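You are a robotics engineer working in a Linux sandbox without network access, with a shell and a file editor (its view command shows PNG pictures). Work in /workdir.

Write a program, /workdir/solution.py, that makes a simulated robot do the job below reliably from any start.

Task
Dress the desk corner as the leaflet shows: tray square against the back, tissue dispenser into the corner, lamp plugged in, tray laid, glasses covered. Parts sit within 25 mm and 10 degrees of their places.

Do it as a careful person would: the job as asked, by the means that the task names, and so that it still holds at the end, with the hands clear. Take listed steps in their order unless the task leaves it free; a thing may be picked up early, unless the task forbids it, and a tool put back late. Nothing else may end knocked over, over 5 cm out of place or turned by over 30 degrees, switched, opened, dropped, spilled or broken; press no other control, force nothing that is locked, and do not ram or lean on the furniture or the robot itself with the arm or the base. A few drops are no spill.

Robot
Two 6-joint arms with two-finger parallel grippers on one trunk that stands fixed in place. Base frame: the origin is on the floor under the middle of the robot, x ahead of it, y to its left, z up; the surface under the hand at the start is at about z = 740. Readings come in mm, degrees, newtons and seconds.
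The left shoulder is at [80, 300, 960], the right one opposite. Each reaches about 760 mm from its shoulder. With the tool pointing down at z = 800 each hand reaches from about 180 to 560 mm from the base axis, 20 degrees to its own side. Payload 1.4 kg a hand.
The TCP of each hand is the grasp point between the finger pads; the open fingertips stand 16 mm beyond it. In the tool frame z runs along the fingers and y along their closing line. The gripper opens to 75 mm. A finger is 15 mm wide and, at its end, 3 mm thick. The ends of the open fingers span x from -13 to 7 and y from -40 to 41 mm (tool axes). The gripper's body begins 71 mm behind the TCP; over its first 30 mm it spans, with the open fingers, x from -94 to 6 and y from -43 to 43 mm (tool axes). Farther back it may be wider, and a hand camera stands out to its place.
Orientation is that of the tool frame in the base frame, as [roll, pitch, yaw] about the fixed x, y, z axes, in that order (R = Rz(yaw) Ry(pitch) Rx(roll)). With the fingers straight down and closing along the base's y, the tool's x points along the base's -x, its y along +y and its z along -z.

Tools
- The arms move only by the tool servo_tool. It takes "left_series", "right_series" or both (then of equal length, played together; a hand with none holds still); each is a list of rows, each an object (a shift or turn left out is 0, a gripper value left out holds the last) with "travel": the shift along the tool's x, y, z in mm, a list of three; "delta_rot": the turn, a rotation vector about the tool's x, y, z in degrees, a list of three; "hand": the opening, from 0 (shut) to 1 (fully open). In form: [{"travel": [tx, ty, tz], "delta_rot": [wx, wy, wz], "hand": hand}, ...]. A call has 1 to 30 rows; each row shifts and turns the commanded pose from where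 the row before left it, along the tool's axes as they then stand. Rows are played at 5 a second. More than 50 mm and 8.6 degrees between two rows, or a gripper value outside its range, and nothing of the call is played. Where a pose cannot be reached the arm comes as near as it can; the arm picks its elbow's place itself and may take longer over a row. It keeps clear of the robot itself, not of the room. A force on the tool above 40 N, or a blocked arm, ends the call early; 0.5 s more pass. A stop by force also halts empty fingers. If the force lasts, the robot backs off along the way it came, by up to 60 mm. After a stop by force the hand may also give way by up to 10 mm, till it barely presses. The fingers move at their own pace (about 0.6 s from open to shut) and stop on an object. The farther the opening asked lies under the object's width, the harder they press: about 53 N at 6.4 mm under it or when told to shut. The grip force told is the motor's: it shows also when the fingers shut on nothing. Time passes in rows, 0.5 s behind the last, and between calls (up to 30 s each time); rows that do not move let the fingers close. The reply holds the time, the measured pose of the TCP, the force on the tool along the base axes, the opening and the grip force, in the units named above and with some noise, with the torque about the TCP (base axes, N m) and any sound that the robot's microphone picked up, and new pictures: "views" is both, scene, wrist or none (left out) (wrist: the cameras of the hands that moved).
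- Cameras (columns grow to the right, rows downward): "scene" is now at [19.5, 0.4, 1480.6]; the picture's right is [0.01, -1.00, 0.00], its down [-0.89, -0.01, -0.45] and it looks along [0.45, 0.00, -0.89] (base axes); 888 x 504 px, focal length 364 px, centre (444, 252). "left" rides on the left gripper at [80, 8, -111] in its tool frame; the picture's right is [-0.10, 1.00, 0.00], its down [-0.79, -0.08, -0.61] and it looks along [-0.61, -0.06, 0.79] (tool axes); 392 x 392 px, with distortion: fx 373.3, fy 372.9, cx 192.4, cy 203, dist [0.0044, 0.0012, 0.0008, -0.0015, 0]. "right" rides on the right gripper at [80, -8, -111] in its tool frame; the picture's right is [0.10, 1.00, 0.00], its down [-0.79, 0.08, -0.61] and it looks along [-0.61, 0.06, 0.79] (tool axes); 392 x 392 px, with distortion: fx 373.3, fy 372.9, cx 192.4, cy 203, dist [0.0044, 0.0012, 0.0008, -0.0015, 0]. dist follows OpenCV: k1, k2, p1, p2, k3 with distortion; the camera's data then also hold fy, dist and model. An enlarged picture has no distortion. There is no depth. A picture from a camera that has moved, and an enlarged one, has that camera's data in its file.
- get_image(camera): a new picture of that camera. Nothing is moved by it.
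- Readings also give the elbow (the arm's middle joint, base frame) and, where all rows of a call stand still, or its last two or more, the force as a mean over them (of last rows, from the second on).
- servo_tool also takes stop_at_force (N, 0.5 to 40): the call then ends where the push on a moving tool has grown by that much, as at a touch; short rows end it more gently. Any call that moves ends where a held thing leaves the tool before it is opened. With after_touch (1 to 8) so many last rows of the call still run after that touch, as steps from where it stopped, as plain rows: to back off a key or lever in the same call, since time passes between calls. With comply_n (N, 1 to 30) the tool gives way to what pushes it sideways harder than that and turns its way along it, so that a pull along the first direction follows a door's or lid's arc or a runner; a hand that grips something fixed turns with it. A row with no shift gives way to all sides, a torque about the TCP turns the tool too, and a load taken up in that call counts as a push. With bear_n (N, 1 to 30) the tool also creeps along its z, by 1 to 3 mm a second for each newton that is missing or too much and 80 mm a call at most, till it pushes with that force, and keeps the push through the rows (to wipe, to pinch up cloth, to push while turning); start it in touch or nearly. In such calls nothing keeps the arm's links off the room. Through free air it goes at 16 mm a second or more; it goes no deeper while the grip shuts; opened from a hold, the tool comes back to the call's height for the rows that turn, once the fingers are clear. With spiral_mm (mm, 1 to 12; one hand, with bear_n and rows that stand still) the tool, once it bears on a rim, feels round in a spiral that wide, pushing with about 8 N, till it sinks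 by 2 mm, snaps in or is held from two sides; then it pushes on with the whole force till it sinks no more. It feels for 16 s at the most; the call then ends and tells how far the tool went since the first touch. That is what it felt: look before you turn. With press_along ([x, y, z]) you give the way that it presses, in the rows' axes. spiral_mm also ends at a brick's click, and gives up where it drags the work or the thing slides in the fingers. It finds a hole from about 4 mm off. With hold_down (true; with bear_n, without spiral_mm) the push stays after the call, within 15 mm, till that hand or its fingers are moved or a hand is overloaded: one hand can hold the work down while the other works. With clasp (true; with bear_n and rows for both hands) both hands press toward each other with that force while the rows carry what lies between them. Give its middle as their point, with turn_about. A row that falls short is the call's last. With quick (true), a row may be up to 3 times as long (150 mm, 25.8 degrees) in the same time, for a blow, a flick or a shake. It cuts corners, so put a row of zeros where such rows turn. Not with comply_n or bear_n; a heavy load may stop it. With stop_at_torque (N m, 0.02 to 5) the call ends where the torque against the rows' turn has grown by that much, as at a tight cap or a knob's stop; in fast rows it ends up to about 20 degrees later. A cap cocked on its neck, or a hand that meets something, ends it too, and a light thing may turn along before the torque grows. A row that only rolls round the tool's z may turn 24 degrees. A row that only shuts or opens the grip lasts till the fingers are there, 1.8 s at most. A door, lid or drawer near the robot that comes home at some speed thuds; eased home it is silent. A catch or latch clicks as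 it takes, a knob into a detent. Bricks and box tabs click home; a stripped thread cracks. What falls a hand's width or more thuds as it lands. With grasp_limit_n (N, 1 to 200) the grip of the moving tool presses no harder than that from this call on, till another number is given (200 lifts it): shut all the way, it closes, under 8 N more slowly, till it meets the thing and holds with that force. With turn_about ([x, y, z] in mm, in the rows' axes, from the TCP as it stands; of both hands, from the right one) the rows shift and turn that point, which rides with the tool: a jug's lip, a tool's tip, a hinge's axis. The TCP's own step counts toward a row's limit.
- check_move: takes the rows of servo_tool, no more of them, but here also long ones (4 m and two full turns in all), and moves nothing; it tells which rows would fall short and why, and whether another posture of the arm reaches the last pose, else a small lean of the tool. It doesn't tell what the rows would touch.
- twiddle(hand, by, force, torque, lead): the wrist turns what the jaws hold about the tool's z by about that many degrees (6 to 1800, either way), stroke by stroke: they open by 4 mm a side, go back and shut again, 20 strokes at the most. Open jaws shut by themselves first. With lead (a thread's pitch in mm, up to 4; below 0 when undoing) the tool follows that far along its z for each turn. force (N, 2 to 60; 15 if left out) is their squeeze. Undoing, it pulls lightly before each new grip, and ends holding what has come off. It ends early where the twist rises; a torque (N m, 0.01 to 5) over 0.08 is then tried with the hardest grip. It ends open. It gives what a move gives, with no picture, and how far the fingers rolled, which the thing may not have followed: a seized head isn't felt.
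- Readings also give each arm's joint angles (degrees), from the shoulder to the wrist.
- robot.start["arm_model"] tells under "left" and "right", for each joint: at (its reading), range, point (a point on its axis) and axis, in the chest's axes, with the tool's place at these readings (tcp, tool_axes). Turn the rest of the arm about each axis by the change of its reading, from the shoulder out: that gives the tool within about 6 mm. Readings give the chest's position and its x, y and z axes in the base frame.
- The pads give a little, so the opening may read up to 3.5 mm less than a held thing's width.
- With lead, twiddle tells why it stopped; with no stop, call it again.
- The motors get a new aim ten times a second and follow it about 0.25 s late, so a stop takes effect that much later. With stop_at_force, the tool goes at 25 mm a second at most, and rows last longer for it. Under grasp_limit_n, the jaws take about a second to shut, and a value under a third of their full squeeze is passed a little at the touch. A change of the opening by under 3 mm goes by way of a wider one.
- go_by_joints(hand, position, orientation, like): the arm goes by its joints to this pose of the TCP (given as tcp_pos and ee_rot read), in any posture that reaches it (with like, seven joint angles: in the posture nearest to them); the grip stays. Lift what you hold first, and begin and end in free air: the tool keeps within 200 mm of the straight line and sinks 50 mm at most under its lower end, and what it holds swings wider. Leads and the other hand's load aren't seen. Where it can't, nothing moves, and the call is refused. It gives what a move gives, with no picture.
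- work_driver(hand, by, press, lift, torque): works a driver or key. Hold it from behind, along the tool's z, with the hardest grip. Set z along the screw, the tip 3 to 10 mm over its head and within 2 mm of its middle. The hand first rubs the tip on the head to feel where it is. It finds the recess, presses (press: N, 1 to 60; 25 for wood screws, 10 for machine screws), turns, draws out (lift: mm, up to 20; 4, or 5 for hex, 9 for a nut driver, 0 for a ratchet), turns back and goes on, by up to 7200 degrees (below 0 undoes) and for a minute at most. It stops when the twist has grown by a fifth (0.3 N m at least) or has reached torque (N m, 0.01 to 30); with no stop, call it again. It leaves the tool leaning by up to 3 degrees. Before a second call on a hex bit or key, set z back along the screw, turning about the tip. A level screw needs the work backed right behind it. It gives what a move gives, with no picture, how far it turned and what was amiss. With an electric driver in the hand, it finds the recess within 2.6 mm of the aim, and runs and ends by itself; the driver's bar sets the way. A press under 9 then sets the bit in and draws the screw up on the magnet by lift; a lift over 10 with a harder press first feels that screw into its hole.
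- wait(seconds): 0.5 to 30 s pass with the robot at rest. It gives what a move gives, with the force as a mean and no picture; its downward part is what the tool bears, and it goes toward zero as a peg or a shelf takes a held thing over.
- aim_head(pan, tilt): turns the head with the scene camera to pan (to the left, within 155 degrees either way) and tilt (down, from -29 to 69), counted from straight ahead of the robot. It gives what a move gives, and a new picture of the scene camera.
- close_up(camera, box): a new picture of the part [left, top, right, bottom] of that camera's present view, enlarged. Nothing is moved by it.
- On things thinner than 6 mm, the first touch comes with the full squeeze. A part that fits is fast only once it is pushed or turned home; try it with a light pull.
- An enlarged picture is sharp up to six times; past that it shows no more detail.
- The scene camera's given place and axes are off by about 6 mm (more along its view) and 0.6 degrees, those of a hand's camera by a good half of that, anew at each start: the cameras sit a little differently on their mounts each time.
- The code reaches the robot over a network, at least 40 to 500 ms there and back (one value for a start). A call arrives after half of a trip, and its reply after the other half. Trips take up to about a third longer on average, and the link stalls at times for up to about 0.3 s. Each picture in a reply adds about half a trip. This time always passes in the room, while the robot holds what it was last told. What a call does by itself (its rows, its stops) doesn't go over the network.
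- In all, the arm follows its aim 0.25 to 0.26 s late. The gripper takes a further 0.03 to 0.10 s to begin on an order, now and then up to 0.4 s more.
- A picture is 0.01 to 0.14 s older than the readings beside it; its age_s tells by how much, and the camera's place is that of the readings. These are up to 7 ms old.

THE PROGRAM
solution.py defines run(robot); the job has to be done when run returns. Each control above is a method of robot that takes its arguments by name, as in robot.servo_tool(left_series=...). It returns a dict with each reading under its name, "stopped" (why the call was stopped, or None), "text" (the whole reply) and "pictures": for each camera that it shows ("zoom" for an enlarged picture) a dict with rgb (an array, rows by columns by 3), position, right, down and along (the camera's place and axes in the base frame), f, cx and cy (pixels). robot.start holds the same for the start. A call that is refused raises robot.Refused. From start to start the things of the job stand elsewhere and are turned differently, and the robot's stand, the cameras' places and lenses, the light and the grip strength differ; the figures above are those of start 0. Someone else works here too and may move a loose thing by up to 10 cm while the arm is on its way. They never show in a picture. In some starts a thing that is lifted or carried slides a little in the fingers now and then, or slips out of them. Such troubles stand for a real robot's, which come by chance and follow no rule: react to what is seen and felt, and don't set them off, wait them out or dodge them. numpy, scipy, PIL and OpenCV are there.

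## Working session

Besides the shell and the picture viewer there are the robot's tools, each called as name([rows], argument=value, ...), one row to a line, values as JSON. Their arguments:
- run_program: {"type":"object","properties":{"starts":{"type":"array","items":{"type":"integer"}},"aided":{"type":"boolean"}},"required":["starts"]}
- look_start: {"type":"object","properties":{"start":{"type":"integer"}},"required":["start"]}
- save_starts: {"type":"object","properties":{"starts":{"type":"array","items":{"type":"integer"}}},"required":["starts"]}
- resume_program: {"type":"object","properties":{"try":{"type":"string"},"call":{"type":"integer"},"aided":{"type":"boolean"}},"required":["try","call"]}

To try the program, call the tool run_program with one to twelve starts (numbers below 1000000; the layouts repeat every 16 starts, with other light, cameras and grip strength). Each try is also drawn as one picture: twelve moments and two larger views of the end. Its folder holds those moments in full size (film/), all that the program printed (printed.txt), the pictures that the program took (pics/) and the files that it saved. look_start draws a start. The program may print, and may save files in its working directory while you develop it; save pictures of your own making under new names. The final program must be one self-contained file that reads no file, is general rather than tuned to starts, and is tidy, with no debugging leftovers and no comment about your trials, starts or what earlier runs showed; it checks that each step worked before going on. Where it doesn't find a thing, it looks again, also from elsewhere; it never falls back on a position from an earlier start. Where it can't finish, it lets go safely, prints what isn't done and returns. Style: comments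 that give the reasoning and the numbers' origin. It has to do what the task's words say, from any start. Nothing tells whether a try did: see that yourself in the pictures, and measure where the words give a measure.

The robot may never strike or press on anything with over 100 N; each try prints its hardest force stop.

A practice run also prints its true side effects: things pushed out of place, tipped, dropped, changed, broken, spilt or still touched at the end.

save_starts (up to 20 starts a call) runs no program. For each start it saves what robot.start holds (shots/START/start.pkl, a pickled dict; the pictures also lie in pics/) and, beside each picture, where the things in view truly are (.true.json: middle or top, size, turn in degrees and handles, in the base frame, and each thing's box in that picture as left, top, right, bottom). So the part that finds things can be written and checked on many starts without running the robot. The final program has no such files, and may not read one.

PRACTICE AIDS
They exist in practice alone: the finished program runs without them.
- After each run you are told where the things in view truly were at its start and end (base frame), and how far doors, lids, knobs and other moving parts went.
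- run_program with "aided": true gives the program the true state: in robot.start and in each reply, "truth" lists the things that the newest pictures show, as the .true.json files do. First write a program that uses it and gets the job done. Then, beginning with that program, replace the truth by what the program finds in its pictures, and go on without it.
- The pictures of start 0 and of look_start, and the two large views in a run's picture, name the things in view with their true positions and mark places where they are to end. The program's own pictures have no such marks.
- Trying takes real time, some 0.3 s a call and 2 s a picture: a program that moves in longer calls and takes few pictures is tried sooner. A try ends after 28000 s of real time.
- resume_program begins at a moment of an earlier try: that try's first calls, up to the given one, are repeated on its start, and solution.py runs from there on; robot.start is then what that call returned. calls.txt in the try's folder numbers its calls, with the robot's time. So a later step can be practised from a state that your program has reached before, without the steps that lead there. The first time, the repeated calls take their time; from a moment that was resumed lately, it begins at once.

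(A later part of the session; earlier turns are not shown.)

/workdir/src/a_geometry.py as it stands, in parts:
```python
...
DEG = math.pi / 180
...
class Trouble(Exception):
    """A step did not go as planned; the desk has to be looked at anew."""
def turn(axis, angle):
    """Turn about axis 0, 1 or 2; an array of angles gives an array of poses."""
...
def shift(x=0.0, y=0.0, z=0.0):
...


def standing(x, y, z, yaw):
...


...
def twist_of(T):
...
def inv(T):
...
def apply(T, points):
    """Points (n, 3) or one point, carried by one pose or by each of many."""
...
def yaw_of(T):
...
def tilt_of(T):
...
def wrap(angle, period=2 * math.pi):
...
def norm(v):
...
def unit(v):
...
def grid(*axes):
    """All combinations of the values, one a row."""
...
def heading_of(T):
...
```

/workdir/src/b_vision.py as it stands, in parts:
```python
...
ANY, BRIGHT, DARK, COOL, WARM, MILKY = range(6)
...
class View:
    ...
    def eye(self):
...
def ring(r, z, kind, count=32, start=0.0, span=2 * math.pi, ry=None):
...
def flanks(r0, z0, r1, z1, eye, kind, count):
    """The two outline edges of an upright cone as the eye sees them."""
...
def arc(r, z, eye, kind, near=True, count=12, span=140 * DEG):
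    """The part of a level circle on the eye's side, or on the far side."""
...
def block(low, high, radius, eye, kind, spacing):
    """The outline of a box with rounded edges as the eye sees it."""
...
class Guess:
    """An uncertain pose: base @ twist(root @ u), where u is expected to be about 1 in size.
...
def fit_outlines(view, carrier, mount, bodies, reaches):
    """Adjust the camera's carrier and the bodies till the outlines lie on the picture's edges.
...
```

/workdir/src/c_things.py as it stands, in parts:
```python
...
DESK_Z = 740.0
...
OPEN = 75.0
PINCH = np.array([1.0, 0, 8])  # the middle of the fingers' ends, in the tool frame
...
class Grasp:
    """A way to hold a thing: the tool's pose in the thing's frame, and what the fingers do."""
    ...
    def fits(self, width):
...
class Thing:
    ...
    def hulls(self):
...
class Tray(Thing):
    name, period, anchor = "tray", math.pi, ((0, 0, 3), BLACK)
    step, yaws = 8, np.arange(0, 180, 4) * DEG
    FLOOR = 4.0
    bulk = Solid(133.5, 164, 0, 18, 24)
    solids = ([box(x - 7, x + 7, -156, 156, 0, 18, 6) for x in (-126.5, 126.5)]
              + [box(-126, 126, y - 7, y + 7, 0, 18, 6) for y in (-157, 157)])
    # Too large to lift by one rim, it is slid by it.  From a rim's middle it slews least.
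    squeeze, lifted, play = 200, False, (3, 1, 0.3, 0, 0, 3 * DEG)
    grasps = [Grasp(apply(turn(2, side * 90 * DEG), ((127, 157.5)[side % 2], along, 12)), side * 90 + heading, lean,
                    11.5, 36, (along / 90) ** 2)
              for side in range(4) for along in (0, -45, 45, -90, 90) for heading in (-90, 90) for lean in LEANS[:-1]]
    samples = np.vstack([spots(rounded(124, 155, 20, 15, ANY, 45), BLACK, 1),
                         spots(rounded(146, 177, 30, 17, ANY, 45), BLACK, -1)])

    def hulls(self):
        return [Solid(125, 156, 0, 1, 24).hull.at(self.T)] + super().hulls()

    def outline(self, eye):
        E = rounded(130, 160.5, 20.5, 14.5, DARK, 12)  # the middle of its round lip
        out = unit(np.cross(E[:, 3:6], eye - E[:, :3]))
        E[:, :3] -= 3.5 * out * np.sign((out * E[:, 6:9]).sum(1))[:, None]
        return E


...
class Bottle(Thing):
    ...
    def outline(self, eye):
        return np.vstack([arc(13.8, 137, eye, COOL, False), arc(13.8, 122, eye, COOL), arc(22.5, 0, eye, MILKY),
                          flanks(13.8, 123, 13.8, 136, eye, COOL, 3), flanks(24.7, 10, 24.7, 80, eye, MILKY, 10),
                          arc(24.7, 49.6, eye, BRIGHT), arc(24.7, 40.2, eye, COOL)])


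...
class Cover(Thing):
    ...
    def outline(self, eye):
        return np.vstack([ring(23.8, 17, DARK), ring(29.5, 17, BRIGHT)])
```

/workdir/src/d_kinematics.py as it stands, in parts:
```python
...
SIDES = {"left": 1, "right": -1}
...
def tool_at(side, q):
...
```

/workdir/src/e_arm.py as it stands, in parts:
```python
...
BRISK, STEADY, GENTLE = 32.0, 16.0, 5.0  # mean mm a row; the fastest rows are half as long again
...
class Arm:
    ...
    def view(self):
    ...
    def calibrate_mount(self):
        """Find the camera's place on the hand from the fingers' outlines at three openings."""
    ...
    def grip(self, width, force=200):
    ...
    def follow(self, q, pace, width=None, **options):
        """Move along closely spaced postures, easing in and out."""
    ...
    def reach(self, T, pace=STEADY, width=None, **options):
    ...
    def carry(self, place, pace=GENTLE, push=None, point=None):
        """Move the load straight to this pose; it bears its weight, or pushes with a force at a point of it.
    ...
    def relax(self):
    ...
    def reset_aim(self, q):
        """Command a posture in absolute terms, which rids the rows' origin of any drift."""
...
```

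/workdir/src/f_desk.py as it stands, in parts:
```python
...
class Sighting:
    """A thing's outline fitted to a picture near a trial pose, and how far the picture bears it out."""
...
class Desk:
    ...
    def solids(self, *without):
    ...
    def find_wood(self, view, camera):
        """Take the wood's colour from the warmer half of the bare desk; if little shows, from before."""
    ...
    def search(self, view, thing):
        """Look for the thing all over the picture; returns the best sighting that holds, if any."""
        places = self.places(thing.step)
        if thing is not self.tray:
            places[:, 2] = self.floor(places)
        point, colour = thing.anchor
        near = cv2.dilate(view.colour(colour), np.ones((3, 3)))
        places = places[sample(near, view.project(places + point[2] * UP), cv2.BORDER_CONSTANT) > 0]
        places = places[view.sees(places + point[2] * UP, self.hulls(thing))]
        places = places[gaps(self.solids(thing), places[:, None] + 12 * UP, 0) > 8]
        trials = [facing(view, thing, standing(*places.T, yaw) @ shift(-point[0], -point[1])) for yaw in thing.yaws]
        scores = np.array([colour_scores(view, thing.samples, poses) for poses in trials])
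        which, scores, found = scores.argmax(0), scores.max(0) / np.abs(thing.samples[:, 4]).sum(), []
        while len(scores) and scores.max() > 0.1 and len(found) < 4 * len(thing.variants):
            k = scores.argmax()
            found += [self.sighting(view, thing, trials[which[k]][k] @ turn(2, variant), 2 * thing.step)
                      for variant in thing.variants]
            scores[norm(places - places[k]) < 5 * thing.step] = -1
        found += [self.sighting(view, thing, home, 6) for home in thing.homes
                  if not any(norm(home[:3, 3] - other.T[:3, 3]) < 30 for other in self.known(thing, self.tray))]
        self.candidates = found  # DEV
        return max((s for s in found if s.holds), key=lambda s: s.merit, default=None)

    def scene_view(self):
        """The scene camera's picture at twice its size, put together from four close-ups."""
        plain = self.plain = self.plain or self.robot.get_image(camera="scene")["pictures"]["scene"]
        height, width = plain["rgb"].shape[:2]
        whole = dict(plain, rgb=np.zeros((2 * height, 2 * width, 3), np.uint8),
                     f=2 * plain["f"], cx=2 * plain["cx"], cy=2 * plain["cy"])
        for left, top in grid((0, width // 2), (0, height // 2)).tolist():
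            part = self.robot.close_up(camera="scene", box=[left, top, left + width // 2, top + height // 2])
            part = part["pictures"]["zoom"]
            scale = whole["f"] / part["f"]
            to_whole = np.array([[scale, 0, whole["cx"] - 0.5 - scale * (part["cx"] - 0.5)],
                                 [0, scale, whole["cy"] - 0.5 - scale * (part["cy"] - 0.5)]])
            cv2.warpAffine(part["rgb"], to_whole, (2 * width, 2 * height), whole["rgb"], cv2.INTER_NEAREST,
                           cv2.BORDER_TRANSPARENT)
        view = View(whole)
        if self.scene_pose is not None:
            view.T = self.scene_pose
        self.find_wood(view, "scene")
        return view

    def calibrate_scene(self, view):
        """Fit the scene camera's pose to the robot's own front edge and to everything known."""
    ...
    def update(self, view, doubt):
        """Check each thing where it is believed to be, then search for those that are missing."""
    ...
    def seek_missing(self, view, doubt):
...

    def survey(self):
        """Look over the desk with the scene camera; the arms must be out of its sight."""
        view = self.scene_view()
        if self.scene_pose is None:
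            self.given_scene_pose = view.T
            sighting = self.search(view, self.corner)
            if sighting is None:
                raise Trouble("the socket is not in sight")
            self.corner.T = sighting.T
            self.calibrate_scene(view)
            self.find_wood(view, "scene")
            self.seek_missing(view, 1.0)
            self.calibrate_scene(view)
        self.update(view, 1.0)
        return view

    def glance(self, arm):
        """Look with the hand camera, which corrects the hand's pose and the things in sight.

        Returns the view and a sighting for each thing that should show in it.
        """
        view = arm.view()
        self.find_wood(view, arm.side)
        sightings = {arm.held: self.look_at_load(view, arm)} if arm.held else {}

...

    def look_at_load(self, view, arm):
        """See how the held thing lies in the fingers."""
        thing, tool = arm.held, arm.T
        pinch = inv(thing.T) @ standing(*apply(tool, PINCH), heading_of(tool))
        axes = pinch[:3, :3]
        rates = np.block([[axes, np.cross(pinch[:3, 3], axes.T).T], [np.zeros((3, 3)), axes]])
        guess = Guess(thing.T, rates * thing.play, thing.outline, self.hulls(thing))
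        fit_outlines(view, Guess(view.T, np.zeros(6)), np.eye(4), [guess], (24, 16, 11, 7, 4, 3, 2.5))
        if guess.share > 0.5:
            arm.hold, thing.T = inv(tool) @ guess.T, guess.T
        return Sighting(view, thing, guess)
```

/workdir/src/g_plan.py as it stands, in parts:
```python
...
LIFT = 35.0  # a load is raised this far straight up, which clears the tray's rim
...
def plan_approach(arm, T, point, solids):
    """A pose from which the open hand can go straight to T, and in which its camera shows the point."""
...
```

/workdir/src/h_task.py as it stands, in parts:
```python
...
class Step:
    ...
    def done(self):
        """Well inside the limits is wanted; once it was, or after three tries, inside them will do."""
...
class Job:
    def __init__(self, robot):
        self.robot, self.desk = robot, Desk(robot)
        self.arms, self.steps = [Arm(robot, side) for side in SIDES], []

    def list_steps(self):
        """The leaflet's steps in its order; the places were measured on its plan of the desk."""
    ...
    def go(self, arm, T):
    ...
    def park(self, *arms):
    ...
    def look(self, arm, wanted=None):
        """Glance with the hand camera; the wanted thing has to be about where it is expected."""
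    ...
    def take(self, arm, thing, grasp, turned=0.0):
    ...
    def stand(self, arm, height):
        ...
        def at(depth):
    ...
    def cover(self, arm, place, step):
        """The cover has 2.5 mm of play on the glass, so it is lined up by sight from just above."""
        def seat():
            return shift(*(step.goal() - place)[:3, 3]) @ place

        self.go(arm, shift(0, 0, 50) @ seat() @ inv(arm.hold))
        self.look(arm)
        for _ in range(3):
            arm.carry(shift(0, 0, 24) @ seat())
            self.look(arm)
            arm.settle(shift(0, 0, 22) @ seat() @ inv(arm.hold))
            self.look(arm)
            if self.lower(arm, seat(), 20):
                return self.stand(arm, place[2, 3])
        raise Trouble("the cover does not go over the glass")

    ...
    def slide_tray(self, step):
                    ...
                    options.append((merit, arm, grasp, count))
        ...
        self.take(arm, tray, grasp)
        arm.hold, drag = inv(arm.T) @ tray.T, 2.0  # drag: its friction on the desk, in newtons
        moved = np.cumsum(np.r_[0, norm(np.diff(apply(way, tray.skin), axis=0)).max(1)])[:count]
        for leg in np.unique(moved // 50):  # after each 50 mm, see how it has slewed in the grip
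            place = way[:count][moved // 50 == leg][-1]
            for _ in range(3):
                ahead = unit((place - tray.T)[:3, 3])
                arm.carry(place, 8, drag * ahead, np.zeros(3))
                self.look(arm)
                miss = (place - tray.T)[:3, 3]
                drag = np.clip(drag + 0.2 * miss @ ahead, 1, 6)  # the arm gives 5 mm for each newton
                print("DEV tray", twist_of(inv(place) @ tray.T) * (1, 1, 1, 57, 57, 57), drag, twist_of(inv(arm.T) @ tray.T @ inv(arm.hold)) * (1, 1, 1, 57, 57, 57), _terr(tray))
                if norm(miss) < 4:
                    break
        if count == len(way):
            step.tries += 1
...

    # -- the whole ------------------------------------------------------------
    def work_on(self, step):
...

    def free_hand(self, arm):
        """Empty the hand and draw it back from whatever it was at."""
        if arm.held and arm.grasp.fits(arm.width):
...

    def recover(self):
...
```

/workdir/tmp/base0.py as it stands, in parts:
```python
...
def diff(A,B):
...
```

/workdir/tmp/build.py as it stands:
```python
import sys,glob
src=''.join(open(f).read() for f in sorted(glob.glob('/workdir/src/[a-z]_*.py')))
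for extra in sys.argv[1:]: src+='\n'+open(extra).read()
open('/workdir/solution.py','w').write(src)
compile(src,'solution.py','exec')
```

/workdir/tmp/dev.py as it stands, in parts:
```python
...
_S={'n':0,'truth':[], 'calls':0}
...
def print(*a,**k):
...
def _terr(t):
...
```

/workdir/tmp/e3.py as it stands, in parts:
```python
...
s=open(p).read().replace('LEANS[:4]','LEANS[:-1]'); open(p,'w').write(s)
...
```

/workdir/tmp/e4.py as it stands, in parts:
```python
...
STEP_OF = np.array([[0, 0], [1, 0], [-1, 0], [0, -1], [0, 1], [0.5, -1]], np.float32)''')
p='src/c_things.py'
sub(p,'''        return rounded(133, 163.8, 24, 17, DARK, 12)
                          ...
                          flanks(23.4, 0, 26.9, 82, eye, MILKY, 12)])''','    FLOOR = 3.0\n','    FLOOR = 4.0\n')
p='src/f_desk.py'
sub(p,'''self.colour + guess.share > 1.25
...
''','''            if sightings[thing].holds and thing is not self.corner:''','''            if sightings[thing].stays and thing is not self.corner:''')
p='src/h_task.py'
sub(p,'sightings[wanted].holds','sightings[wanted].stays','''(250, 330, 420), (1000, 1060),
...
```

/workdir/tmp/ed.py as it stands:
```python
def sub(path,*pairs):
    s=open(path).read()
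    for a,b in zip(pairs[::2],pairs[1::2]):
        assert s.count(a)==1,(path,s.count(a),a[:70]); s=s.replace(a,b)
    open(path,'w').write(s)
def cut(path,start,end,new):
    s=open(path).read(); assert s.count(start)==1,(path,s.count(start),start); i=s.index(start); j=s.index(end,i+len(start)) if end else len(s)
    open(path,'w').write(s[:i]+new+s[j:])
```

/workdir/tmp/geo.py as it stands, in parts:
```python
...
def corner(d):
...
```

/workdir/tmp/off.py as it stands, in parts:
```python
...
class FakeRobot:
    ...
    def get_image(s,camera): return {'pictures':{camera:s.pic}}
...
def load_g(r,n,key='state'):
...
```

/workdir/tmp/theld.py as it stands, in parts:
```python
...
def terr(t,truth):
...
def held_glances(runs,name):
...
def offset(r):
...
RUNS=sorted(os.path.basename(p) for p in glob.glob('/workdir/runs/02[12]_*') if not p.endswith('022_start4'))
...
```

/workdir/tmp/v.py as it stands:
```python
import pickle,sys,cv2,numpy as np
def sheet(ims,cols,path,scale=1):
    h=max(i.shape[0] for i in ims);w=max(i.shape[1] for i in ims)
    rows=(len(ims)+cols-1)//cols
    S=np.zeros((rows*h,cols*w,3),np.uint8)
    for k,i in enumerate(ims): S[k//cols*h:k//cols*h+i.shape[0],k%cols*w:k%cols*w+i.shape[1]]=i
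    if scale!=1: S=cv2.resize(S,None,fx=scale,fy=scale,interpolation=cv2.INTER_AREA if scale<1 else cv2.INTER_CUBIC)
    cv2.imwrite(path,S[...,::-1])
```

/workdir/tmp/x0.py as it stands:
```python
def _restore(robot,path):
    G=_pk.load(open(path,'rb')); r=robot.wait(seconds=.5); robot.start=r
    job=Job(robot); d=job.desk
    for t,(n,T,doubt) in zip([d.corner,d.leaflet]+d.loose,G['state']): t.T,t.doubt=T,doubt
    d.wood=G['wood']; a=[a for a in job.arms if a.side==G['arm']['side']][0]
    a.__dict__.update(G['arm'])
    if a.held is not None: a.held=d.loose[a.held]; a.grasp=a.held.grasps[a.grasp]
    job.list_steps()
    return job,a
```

```bash
cd /workdir && cat > tmp/p.py <<'EOF'
import sys; sys.path.insert(0,'tmp')
from ed import *
sub('src/c_things.py',
 "        return np.vstack([ring(23.8, 17, DARK), ring(29.5, 17, BRIGHT)])\n",
 "        return np.vstack([ring(23.8, 17, DARK), arc(29.3, 17, eye, MILKY, False, 16), arc(30.3, 0, eye, MILKY, True, 16),\n                          flanks(30.3, 1, 30.3, 15, eye, MILKY, 3)])\n",
 "arc(24.7, 49.6, eye, BRIGHT), arc(24.7, 40.2, eye, COOL)])", "arc(24.7, 75.5, eye, DARK), arc(24.7, 49.6, eye, BRIGHT), arc(24.7, 40.2, eye, COOL)])")
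cut('src/f_desk.py', "    def look_at_load(self, view, arm):\n", None, '''    def look_at_load(self, view, arm):
        """See how the held thing lies in the fingers: as before, or else sunk or swung between the pads."""
        thing, tool = arm.held, arm.T
        pinch = standing(*apply(tool, PINCH), heading_of(tool))

        def fitted(sunk, swung, reaches):
            T = pinch @ shift(0, 0, -sunk) @ turn(1, swung * DEG) @ inv(pinch) @ thing.T
            axes, point = (inv(T) @ pinch)[:3, :3], (inv(T) @ pinch)[:3, 3]
            rates = np.block([[axes, np.cross(point, axes.T).T], [np.zeros((3, 3)), axes]])
            guess = Guess(T, rates * thing.play, thing.outline, self.hulls(thing))
            fit_outlines(view, Guess(view.T, np.zeros(6)), np.eye(4), [guess], reaches)
            return guess

        def merit(guess):
            return guess.share - 0.01 * norm(apply(guess.T, thing.skin) - apply(thing.T, thing.skin)).mean() ** 0.5

        guess = fitted(0, 0, (7, 4, 3, 2.5))
        if guess.share < 0.85:
            slides = grid((0, 6, 12, 19), (-27, -18, -9, 0, 9, 18, 27)) if thing.lifted else [(0, 0)]
            guess = max([guess] + [fitted(*slide, (20, 13, 8, 4, 3, 2.5)) for slide in slides], key=merit)
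        if guess.share > 0.5:
            arm.hold, thing.T = inv(tool) @ guess.T, guess.T
        return Sighting(view, thing, guess)
''')
EOF
python3 tmp/p.py; cd tmp; cat > t3.py <<'EOF'
from theld import *
rs=np.random.default_rng(1)
for name in ['cover','bottle','tumbler','remote','lamp','tissue dispenser']:
    H=[];t0=time.time()
    for r in RUNS[1:]:
        off=offset(r)
        for _,n in list(held_glances([r],name))[::1 if name in('remote','tissue dispenser') else 2]:
            d,a,G=load_g(r,n); v=a.view(); d.find_wood(v,a.side); s=d.look_at_load(v,a); e,x=terr(a.held,G['truth']); T=a.held.T
            if e is None: continue
            tl=abs(tilt_of(T)/DEG-abs(x['tilt']-(90 if name=='lamp' else 0)))
            pinch=standing(*apply(a.T,PINCH),heading_of(a.T)); sl=(rs.uniform(0,14),rs.uniform(-20,20))
            a.held.T=pinch@turn(1,sl[1]*DEG)@shift(0,0,sl[0])@inv(pinch)@T; s2=d.look_at_load(v,a)
            H.append((s.guess.share,norm(e-off),tl,norm(apply(a.held.T,a.held.skin)-apply(T,a.held.skin)).max() if a.held.period else norm(apply(a.held.T,[(0,0,0),(0,0,17)])-apply(T,[(0,0,0),(0,0,17)])).max()))
            if H[-1][1]>3 or tl>3 or H[-1][3]>4 or H[-1][0]<.7: print('  ',r,n,np.round(H[-1],2),np.round(sl),round(s2.guess.share,2))
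    H=np.array(H); np.set_printoptions(precision=2); print(name,len(H),H.mean(0),H.min(0)[0],H.max(0)[1:],'%.2fs'%((time.time()-t0)/len(H)))
EOF
python3 t3.py
```

```text
cover 26 [0.91 1.21 0.35 0.13] 0.7284343838691711 [2.84 0.71 0.51] 0.75s
   022_start1 46 [0.74 3.38 1.72 0.27] [ 3. 12.] 0.72
   022_start2 38 [0.75 4.02 0.58 0.18] [12. 14.] 0.75
   022_start6 45 [0.79 3.41 2.5  0.43] [11. 19.] 0.78
bottle 10 [0.81 2.35 1.01 0.39] 0.7354940176010132 [4.02 2.5  1.02] 1.60s
   022_start5 86 [0.71 1.48 1.77 4.43] [ 12. -17.] 0.72
tumbler 10 [0.89 1.47 0.68 0.73] 0.7108681797981262 [2.87 1.77 4.43] 0.86s
   022_start1 58 [0.88 3.78 0.7  0.88] [  6. -20.] 0.97
   022_start6 64 [0.77 4.86 0.39 0.52] [ 8. 14.] 0.78
remote 15 [0.88 2.24 0.41 0.49] 0.7721553444862366 [4.86 0.91 2.18] 1.92s
   021_start3 25 [1.   4.67 0.46 2.5 ] [ 6. -5.] 0.92
   022_start1 37 [0.88 4.34 0.56 1.94] [4. 3.] 0.86
   022_start1 39 [0.84 3.67 0.61 1.41] [14. 11.] 0.92
lamp 22 [0.96 1.8  0.49 1.7 ] 0.84375 [4.67 0.93 3.83] 0.83s
   021_start3 17 [1.   3.51 0.16 0.1 ] [ 6. 18.] 1.0
   021_start3 18 [0.97 3.88 0.51 0.05] [ 3. 20.] 0.97
   022_start3 21 [0.88 3.46 0.42 1.97] [14. -9.] 0.95
   022_start3 22 [0.9  5.22 0.41 0.11] [10. -2.] 0.9
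tissue dispenser 12 [0.96 2.3  0.42 0.28] 0.8837209343910217 [5.22 0.73 1.97] 0.53s
```

```bash
cd /workdir && cat > tmp/x1.py <<'EOF'
def _run(robot):
    job,a=_restore(robot,'/workdir/tmp/g.pkl') if False else _restore(robot,_G)
    d=job.desk; tray=d.tray; T0=tray.T.copy()
    def true(place):
        a.view(); x=[x for x in _S['truth'] if x['name']=='guest tray']
        if not x: return 'none'
        x=x[0]; return (np.array(x['centre'])-place[:3,3]-(0,0,9)).round(), round(wrap((x['yaw']+90)*DEG-yaw_of(place),math.pi)/DEG), x['tilt']
    for z,sq,lean,drag in [(12,200,0,2),(12,20,0,2),(17,200,0,2),(17,25,0,2),(17,200,24,2),(19,200,0,2)]:
        x=[x for x in _S['truth'] if x['name']=='guest tray']
        if x: x=x[0]; tray.T=standing(*x['centre'][:2],DESK_Z,yaw_of(T0)+wrap((x['yaw']+90)*DEG-yaw_of(T0),math.pi))
        g=Grasp((0,160 if z>15 else 157.5,z),180,lean,9,36); g.fits=lambda w:True; tray.squeeze=sq
        tray.grasps.append(g)
        try:
            job.take(a,tray,g); print('CONFIG',z,sq,lean,'width',a.width,true(tray.T),twist_of(inv(tray.T@g.T)@a.T)*(1,1,1,57,57,57))
            for dx,dy in [(35,0),(35,-35),(0,-35),(0,0)]:
                place=shift(dx,dy)@T0
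                a.carry(place,8,drag*unit((place-tray.T)[:3,3]),np.zeros(3))
                print('   bel',(tray.T-place)[:2,3],'true',*true(place),'hand',twist_of(inv(tray.T@inv(a.hold))@a.T)[2:]*(1,57,57,57))
            job.stand(a,DESK_Z); print('   left',*true(T0))
        except Trouble as e: print(e); job.recover()
EOF
python3 - <<'EOF'
import pickle,base64,zlib
G=pickle.load(open('/workdir/runs/022_start1/g010.pkl','rb'))
print(len(pickle.dumps({k:G[k] for k in('state','wood','arm')})))
EOF
sed -i "s#job,a=_restore.*#job,a=_restore(robot,'/workdir/runs/022_start1/g010.pkl')#" tmp/x1.py; python3 tmp/build.py tmp/dev.py tmp/x0.py tmp/x1.py; sed -n 50,54p runs/022_start1/calls.txt | cut -c1-150
```

```text
7739
50 101.0 s servo_tool
51 103.0 s servo_tool
52 103.8 s servo_tool
53 106.3 s servo_tool
54 107.3 s servo_tool
```

resume_program(try="022_start1", call=52, aided=true)

```text
start 1: the program ran to its end; ended at 283 s after 125 calls; force stops 0; side effects: none; picture: runs/023_start1/film.png
truly, at the start (base frame, mm): guest tray middle [329.0, 82.0, 749.0], turned 77.0 degrees; tissue dispenser middle [328.0, 354.0, 769.0], turned 174.0 degrees; mini water bottle middle [546.0, -167.0, 808.0], turned -162.0 degrees; small tumbler middle [484.0, -360.0, 781.0], turned -23.0 degrees; glass cover middle [264.0, -205.0, 748.0], turned 120.0 degrees; mini water bottle middle [456.0, -213.0, 808.0], turned 37.0 degrees; small tumbler middle [358.0, -207.0, 781.0], turned -69.0 degrees; glass cover middle [347.0, -339.0, 748.0], turned 10.0 degrees; plug-in lamp middle [321.0, 588.0, 771.0], turned -122.0 degrees
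truly, at the end (base frame, mm): guest tray middle [332.0, 96.0, 749.0], turned 78.0 degrees; tissue dispenser middle [328.0, 354.0, 769.0], turned 174.0 degrees; mini water bottle middle [546.0, -167.0, 808.0], turned -162.0 degrees; glass cover middle [264.0, -205.0, 748.0], turned 120.0 degrees; small tumbler middle [358.0, -207.0, 781.0], turned -69.0 degrees; glass cover middle [347.0, -339.0, 748.0], turned 10.0 degrees; plug-in lamp middle [321.0, 588.0, 771.0], turned -122.0 degrees
CONFIG 12 200 0 width 12.5 (array([ 1.,  7., -0.]), 0, 0) [ 0.1 -0.2 -1.4 -1.5  0.4 -0. ]
   bel [-0.6  8.5] true [-8. 11.  0.] 4 0 hand [-0.7 -2.5 -0.4 -0. ]
   bel [-3.7 11.2] true [-8. 15.  1.] 4 0 hand [-2.7 -2.5  0.1 -0. ]
   bel [-4.5  8.7] true [-3. 11.  0.] 1 0 hand [-2.3 -2.6  1.2  0. ]
   bel [ 5.5 20.3] true [ 5. 23.  0.] 1 0 hand [-2.8 -5.3  0.3 -0. ]
   left [ 7. 26.  0.] 1 0
CONFIG 12 20 0 width 13.3 (array([-1., -0., -0.]), 0, 0) [ 0.2 -0.  -0.7 -0.1  0.1 -0. ]
   bel [2.1 3.4] true [-8.  7.  0.] 4 0 hand [-0.9 -0.8 -0.4 -0. ]
   bel [-5.3 -1. ] true [-10.   2.   0.] 3 0 hand [-2.  -0.   0.3  0. ]
   bel [-8.2  4.4] true [-7.  5.  0.] 1 0 hand [-2.9 -0.6  1.2  0. ]
   bel [ 4.7 12.3] true [ 4. 13.  0.] 1 0 hand [-2.5 -3.2 -0.3 -0. ]
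   left [ 4. 13.  0.] 1 0
CONFIG 17 200 0 width 10.9 (array([-1.,  2.,  0.]), 0, 0) [ 0.6 -0.1 -0.4 -0.6  0.1  0. ]
   bel [-1.8  5.6] true [-8.  7.  0.] 4 0 hand [-0.3 -1.3 -0.6 -0. ]
   bel [-4.3  4.5] true [-9.  6.  0.] 3 0 hand [-1.2 -1.2 -0.2  0. ]
   bel [-6.5  6.1] true [-6.  6.  0.] 1 0 hand [-2.2 -1.4  1.1  0. ]
   bel [ 5. 16.] true [ 4. 16.  0.] 1 0 hand [-1.8 -4.1  0.2  0. ]
   left [ 4. 17.  0.] 1 0
CONFIG 17 25 0 width 10.9 (array([ 0., -1., -0.]), 0, 0) [ 0.  -0.  -0.9 -0.3  0.2  0. ]
   bel [-0.   1.8] true [-8.  3.  0.] 4 0 hand [ 0.3 -0.5 -0.5 -0. ]
   bel [-6.6 -1.1] true [-10.  -0.   0.] 3 0 hand [-0.6  0.4  0.3 -0. ]
   bel [-11.8   2.4] true [-8.  1.  0.] 1 0 hand [-1.8 -0.3  1.9  0. ]
   bel [ 6.1 12.6] true [ 7. 12.  0.] 0 0 hand [-1.6 -2.9 -0.3  0. ]
   left [ 7. 12.  0.] 0 0
the right arm stopped: out of reach
CONFIG 19 200 0 width 10.5 (array([-1., -2., -0.]), 0, 0) [ 1.7  0.   1.4  0.2 -0.   0. ]
   bel [-2.6  2.1] true [-9.  3.  0.] 3 0 hand [ 0.7 -1.  -0.5 -0. ]
   bel [-4.4  1.2] true [-9.  3.  0.] 3 0 hand [-0.  -0.5 -0.2 -0. ]
   bel [-10.4   4.7] true [-10.   4.   0.] 1 0 hand [-1.2 -0.8  1.2  0. ]
   bel [ 4.3 15.5] true [ 3. 15.  0.] 1 0 hand [-1.  -3.4 -0.2 -0. ]
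   left [ 3. 15.  0.] 1 0
calls 125 cpu 6
```

```bash
cd /workdir/tmp && cat > t4.py <<'EOF'
from off import *
for s in range(16):
    f=glob.glob('/workdir/shots/%d/start.pkl'%s)
    if not f: continue
    S=pickle.load(open(f[0],'rb'))
    class R: start=S
    out=[]
    for side in SIDES:
        a=Arm(R,side); q=np.linspace(a.q,np.r_[a.q[0],a.parked[1:]],12); P=tool_at(side,q)[:,:3,3]
        out.append('%s q%s minz %.0f'%(a.reading[:3,3].round(),(a.q/DEG).round(),P[:,2].min()))
    print(s,*out)
EOF
python3 t4.py; ls /workdir/shots | head -50 | tr '\n' ' '
```

```text
0 [ 307.  298. 1031.] q[-0.  5. 88. 87.  0.  0.] minz 1031 [ 312. -241. 1032.] q[11.  7. 85. 87. -0. 11.] minz 1032
1 [ 243.  123. 1033.] q[-38.   4.  88.  88.   0. -38.] minz 1033 [ 277. -443. 1031.] q[-28.   6.  87.  87.   1. -28.] minz 1031
2 [ 307.  298. 1032.] q[-0.  5. 88. 87.  0.  0.] minz 1032 [ 219. -509. 1032.] q[-46.   5.  88.  87.   0. -46.] minz 1032
3 [ 307.  298. 1031.] q[-0.  5. 88. 87.  0.  0.] minz 1031 [ 275. -188. 1032.] q[23.  3. 89. 87. -0. 23.] minz 1032
4 [ 227.  498. 1030.] q[43.  4. 89. 87. -1. 43.] minz 1030 [ 398. -300.  884.] q[-0. 27. 93. 60. -0. -0.] minz 884
5 [ 315.  301. 1030.] q[-0.  5. 88. 85. -0.  0.] minz 1031 [ 235. -491. 1031.] q[-41.   5.  88.  87.   1. -41.] minz 1031
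6 [ 307.  300. 1031.] q[-0.  5. 88. 87. -0.  0.] minz 1031 [ 211. -502. 1030.] q[-46.   3.  90.  87.   1. -45.] minz 1030
7 [ 306.  298. 1030.] q[-0.  5. 88. 87.  0.  0.] minz 1030 [ 241. -487. 1031.] q[-39.   5.  88.  87.   1. -39.] minz 1031
8 [ 307.  301. 1031.] q[-0.  5. 88. 87. -0.  0.] minz 1031 [ 242. -480. 1031.] q[-38.   4.  89.  87.   1. -38.] minz 1031
9 [ 303.  299. 1030.] q[-0.  5. 88. 88.  0.  0.] minz 1030 [ 252. -106. 1031.] q[39.  8. 84. 87.  0. 39.] minz 1031
10 [ 307.  300. 1031.] q[-0.  5. 88. 87. -0.  0.] minz 1031 [ 282. -178. 1032.] q[24.  5. 87. 87. -0. 24.] minz 1032
11 [ 307.  302. 1031.] q[ 0.  5. 88. 87. -0.  0.] minz 1031 [ 275. -188. 1032.] q[23.  4. 89. 88. -0. 23.] minz 1032
12 [ 306.  298. 1030.] q[-0.  5. 88. 87.  0.  0.] minz 1030 [ 314. -239. 1032.] q[11.  8. 85. 87. -0. 11.] minz 1032
13 [ 247.  118. 1032.] q[-38.   6.  87.  87.  -0. -38.] minz 1032 [ 307. -300.  885.] q[  0.   8. 118.  54.   0.  -0.] minz 885
14 [ 306.  300. 1031.] q[-0.  5. 88. 87. -0.  0.] minz 1031 [ 310. -244. 1032.] q[11.  7. 85. 88. -0. 11.] minz 1032
15 [ 307.  300. 1032.] q[-0.  5. 87. 87. -0.  0.] minz 1032 [ 279. -184. 1032.] q[24.  4. 88. 87.  0. 24.] minz 1032
0 1 10 11 12 13 14 15 2 3 4 5 6 7 8 9 
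```

```bash
cd /workdir && cat > tmp/p.py <<'EOF'
import sys; sys.path.insert(0,'tmp')
from ed import *
sub('src/c_things.py',
 """    squeeze, lifted, play = 200, False, (3, 1, 0.3, 0, 0, 3 * DEG)
    grasps = [Grasp(apply(turn(2, side * 90 * DEG), ((127, 157.5)[side % 2], along, 12)), side * 90 + heading, lean,
                    11.5, 36, (along / 90) ** 2)
""", """    # The grip is high, on the lip: lower down, the sloping wall would cant the hand.
    squeeze, lifted, play = 25, False, (3, 1, 0.3, 0, 0, 3 * DEG)
    DRAG = 1.3  # its friction on the desk, in newtons
    grasps = [Grasp(apply(turn(2, side * 90 * DEG), ((129, 159.5)[side % 2], along, 16.5)), side * 90 + heading, lean,
                    11.5, 36, (along / 90) ** 2)
""")
sub('src/f_desk.py', "            arm.hold, thing.T = inv(tool) @ guess.T, guess.T\n", "            arm.hold, thing.T = arm.hold @ inv(thing.T) @ guess.T, guess.T\n")
cut('src/f_desk.py', "    def survey(self):\n", "    def glance(", '''    def find_corner(self):
        """Find the socket, with the head turned elsewhere if need be; from then on the head stays as it is."""
        for pan, tilt in ((0, 60), (0, 50), (20, 55), (-20, 55)):
            self.plain = self.robot.aim_head(pan=pan, tilt=tilt)["pictures"]["scene"]
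            view = self.scene_view()
            sighting = self.search(view, self.corner)
            if sighting:
                self.corner.T, self.given_scene_pose = sighting.T, view.T
                self.calibrate_scene(view)
                self.find_wood(view, "scene")
                self.seek_missing(view, 1.0)
                self.calibrate_scene(view)
                return self.update(view, 1.0)
        raise Trouble("the socket is not in sight")

    def survey(self):
        """Look over the desk with the scene camera; the arms must be out of its sight."""
        view = self.scene_view()
        self.update(view, 1.0)
        return view

''')
sub('src/f_desk.py', '''        plain = self.plain = self.plain or self.robot.get_image(camera="scene")["pictures"]["scene"]
''', '''        plain = self.plain
''', "        self.candidates = found  # DEV\n", "")
cut('src/h_task.py', "        arm.hold, drag = inv(arm.T)", "    # -- the whole", '''        moved = np.cumsum(np.r_[0, norm(np.diff(apply(way, tray.skin), axis=0)).max(1)])[:count]
        for leg in np.unique(moved // 50):  # after each 50 mm, see how it has slewed in the grip
            place = way[:count][moved // 50 == leg][-1]
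            arm.carry(place, 8, Tray.DRAG * unit((place - tray.T)[:3, 3]), np.zeros(3))
            self.look(arm)
            print("DEV tray", (tray.T - place)[:2, 3], twist_of(inv(arm.T) @ tray.T @ inv(arm.hold))[2:] * (1, 57, 57, 57), _terr(tray))
        if count == len(way):
            step.tries += 1
            arm.carry(way[-1], push=4.5 * desk.corner.T[:3, 0], point=np.zeros(3))  # the board squares it
            print("DEV tray", (tray.T - place)[:2, 3], _terr(tray))
        self.stand(arm, DESK_Z)

''')
sub('src/h_task.py', "self.go(arm, shift(0, 0, 50) @ seat() @ inv(arm.hold))", "self.go(arm, shift(0, 0, LIFT) @ seat() @ inv(arm.hold))")
cut('src/h_task.py', "    def free_hand(self, arm):\n", None, '''    def let_down(self, arm):
        """The last resort: straight down till the load bears on something; there it is given up."""
        thing, arm.held = arm.held, None
        drop, thing.T = thing.T[2, 3] - DESK_Z, None
        arm.reach(shift(0, 0, -drop) @ arm.T, GENTLE, stop_at_force=8)

    def draw_back(self, arm):
        if np.abs(arm.q - arm.parked).max() > 5 * DEG:
            arm.relax()
            arm.grip(arm.grasp.opening if arm.grasp else OPEN)
            arm.reach(plan_approach(arm, arm.T, apply(arm.T, PINCH), self.desk.solids()), 10)

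    def attempt(self, action, *arguments):
        """Returns whether the action went through."""
        try:
            action(*arguments)
            return True
        except (Trouble, self.robot.Refused) as trouble:
            print(trouble)
            return False

    def recover(self):
        """Empty the hands and draw them back from whatever they were at."""
        for arm in self.arms:
            clear = False
            for way_out in (self.put_away, self.put_away, self.let_down):
                if arm.held and not arm.grasp.fits(arm.width):
                    arm.held.T, arm.held = None, None
                if arm.held:
                    clear = self.attempt(way_out, arm) and way_out == self.put_away
            if not clear:
                self.attempt(self.draw_back, arm)

    def prepare(self):
        for arm in self.arms:  # the hands start over a desk of which nothing is known, so they rise before they swing
            arm.follow(np.linspace(arm.q, np.r_[arm.q[0], arm.parked[1:]], 12), BRISK)
            arm.reset_aim(arm.parked)
            arm.calibrate_mount()
        self.desk.find_corner()
        self.list_steps()

    def next_move(self):
        """Look over the desk and make one move toward the first step that isn't done."""
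        self.park(*self.arms)
        self.desk.survey()
        step = next((step for step in self.steps if not step.done()), None)
        self.finished = step is None or step.rounds >= 10
        if not self.finished:
            step.rounds += 1
            self.work_on(step)

    def work(self):
        for arm in self.arms:
            if not self.attempt(self.get_bearings, arm):
                self.recover()
        troubles = 0
        while not self.finished and troubles < 20:
            if not self.attempt(self.next_move):
                troubles += 1
                self.recover()


def run(robot):
    job = Job(robot)
    if not job.attempt(job.prepare):
        print("Not done: the whole job")
        return
    job.work()
    left = [step.name for step in job.steps if not step.done()]
    print("Not done: " + ", ".join(left) if left else "The desk corner is dressed.")
''')
sub('src/h_task.py', "        self.arms, self.steps = [Arm(robot, side) for side in SIDES], []\n", "        self.arms, self.steps, self.finished = [Arm(robot, side) for side in SIDES], [], False\n")
EOF
python3 tmp/p.py && python3 tmp/build.py tmp/dev.py
```

```text
(no output)
```

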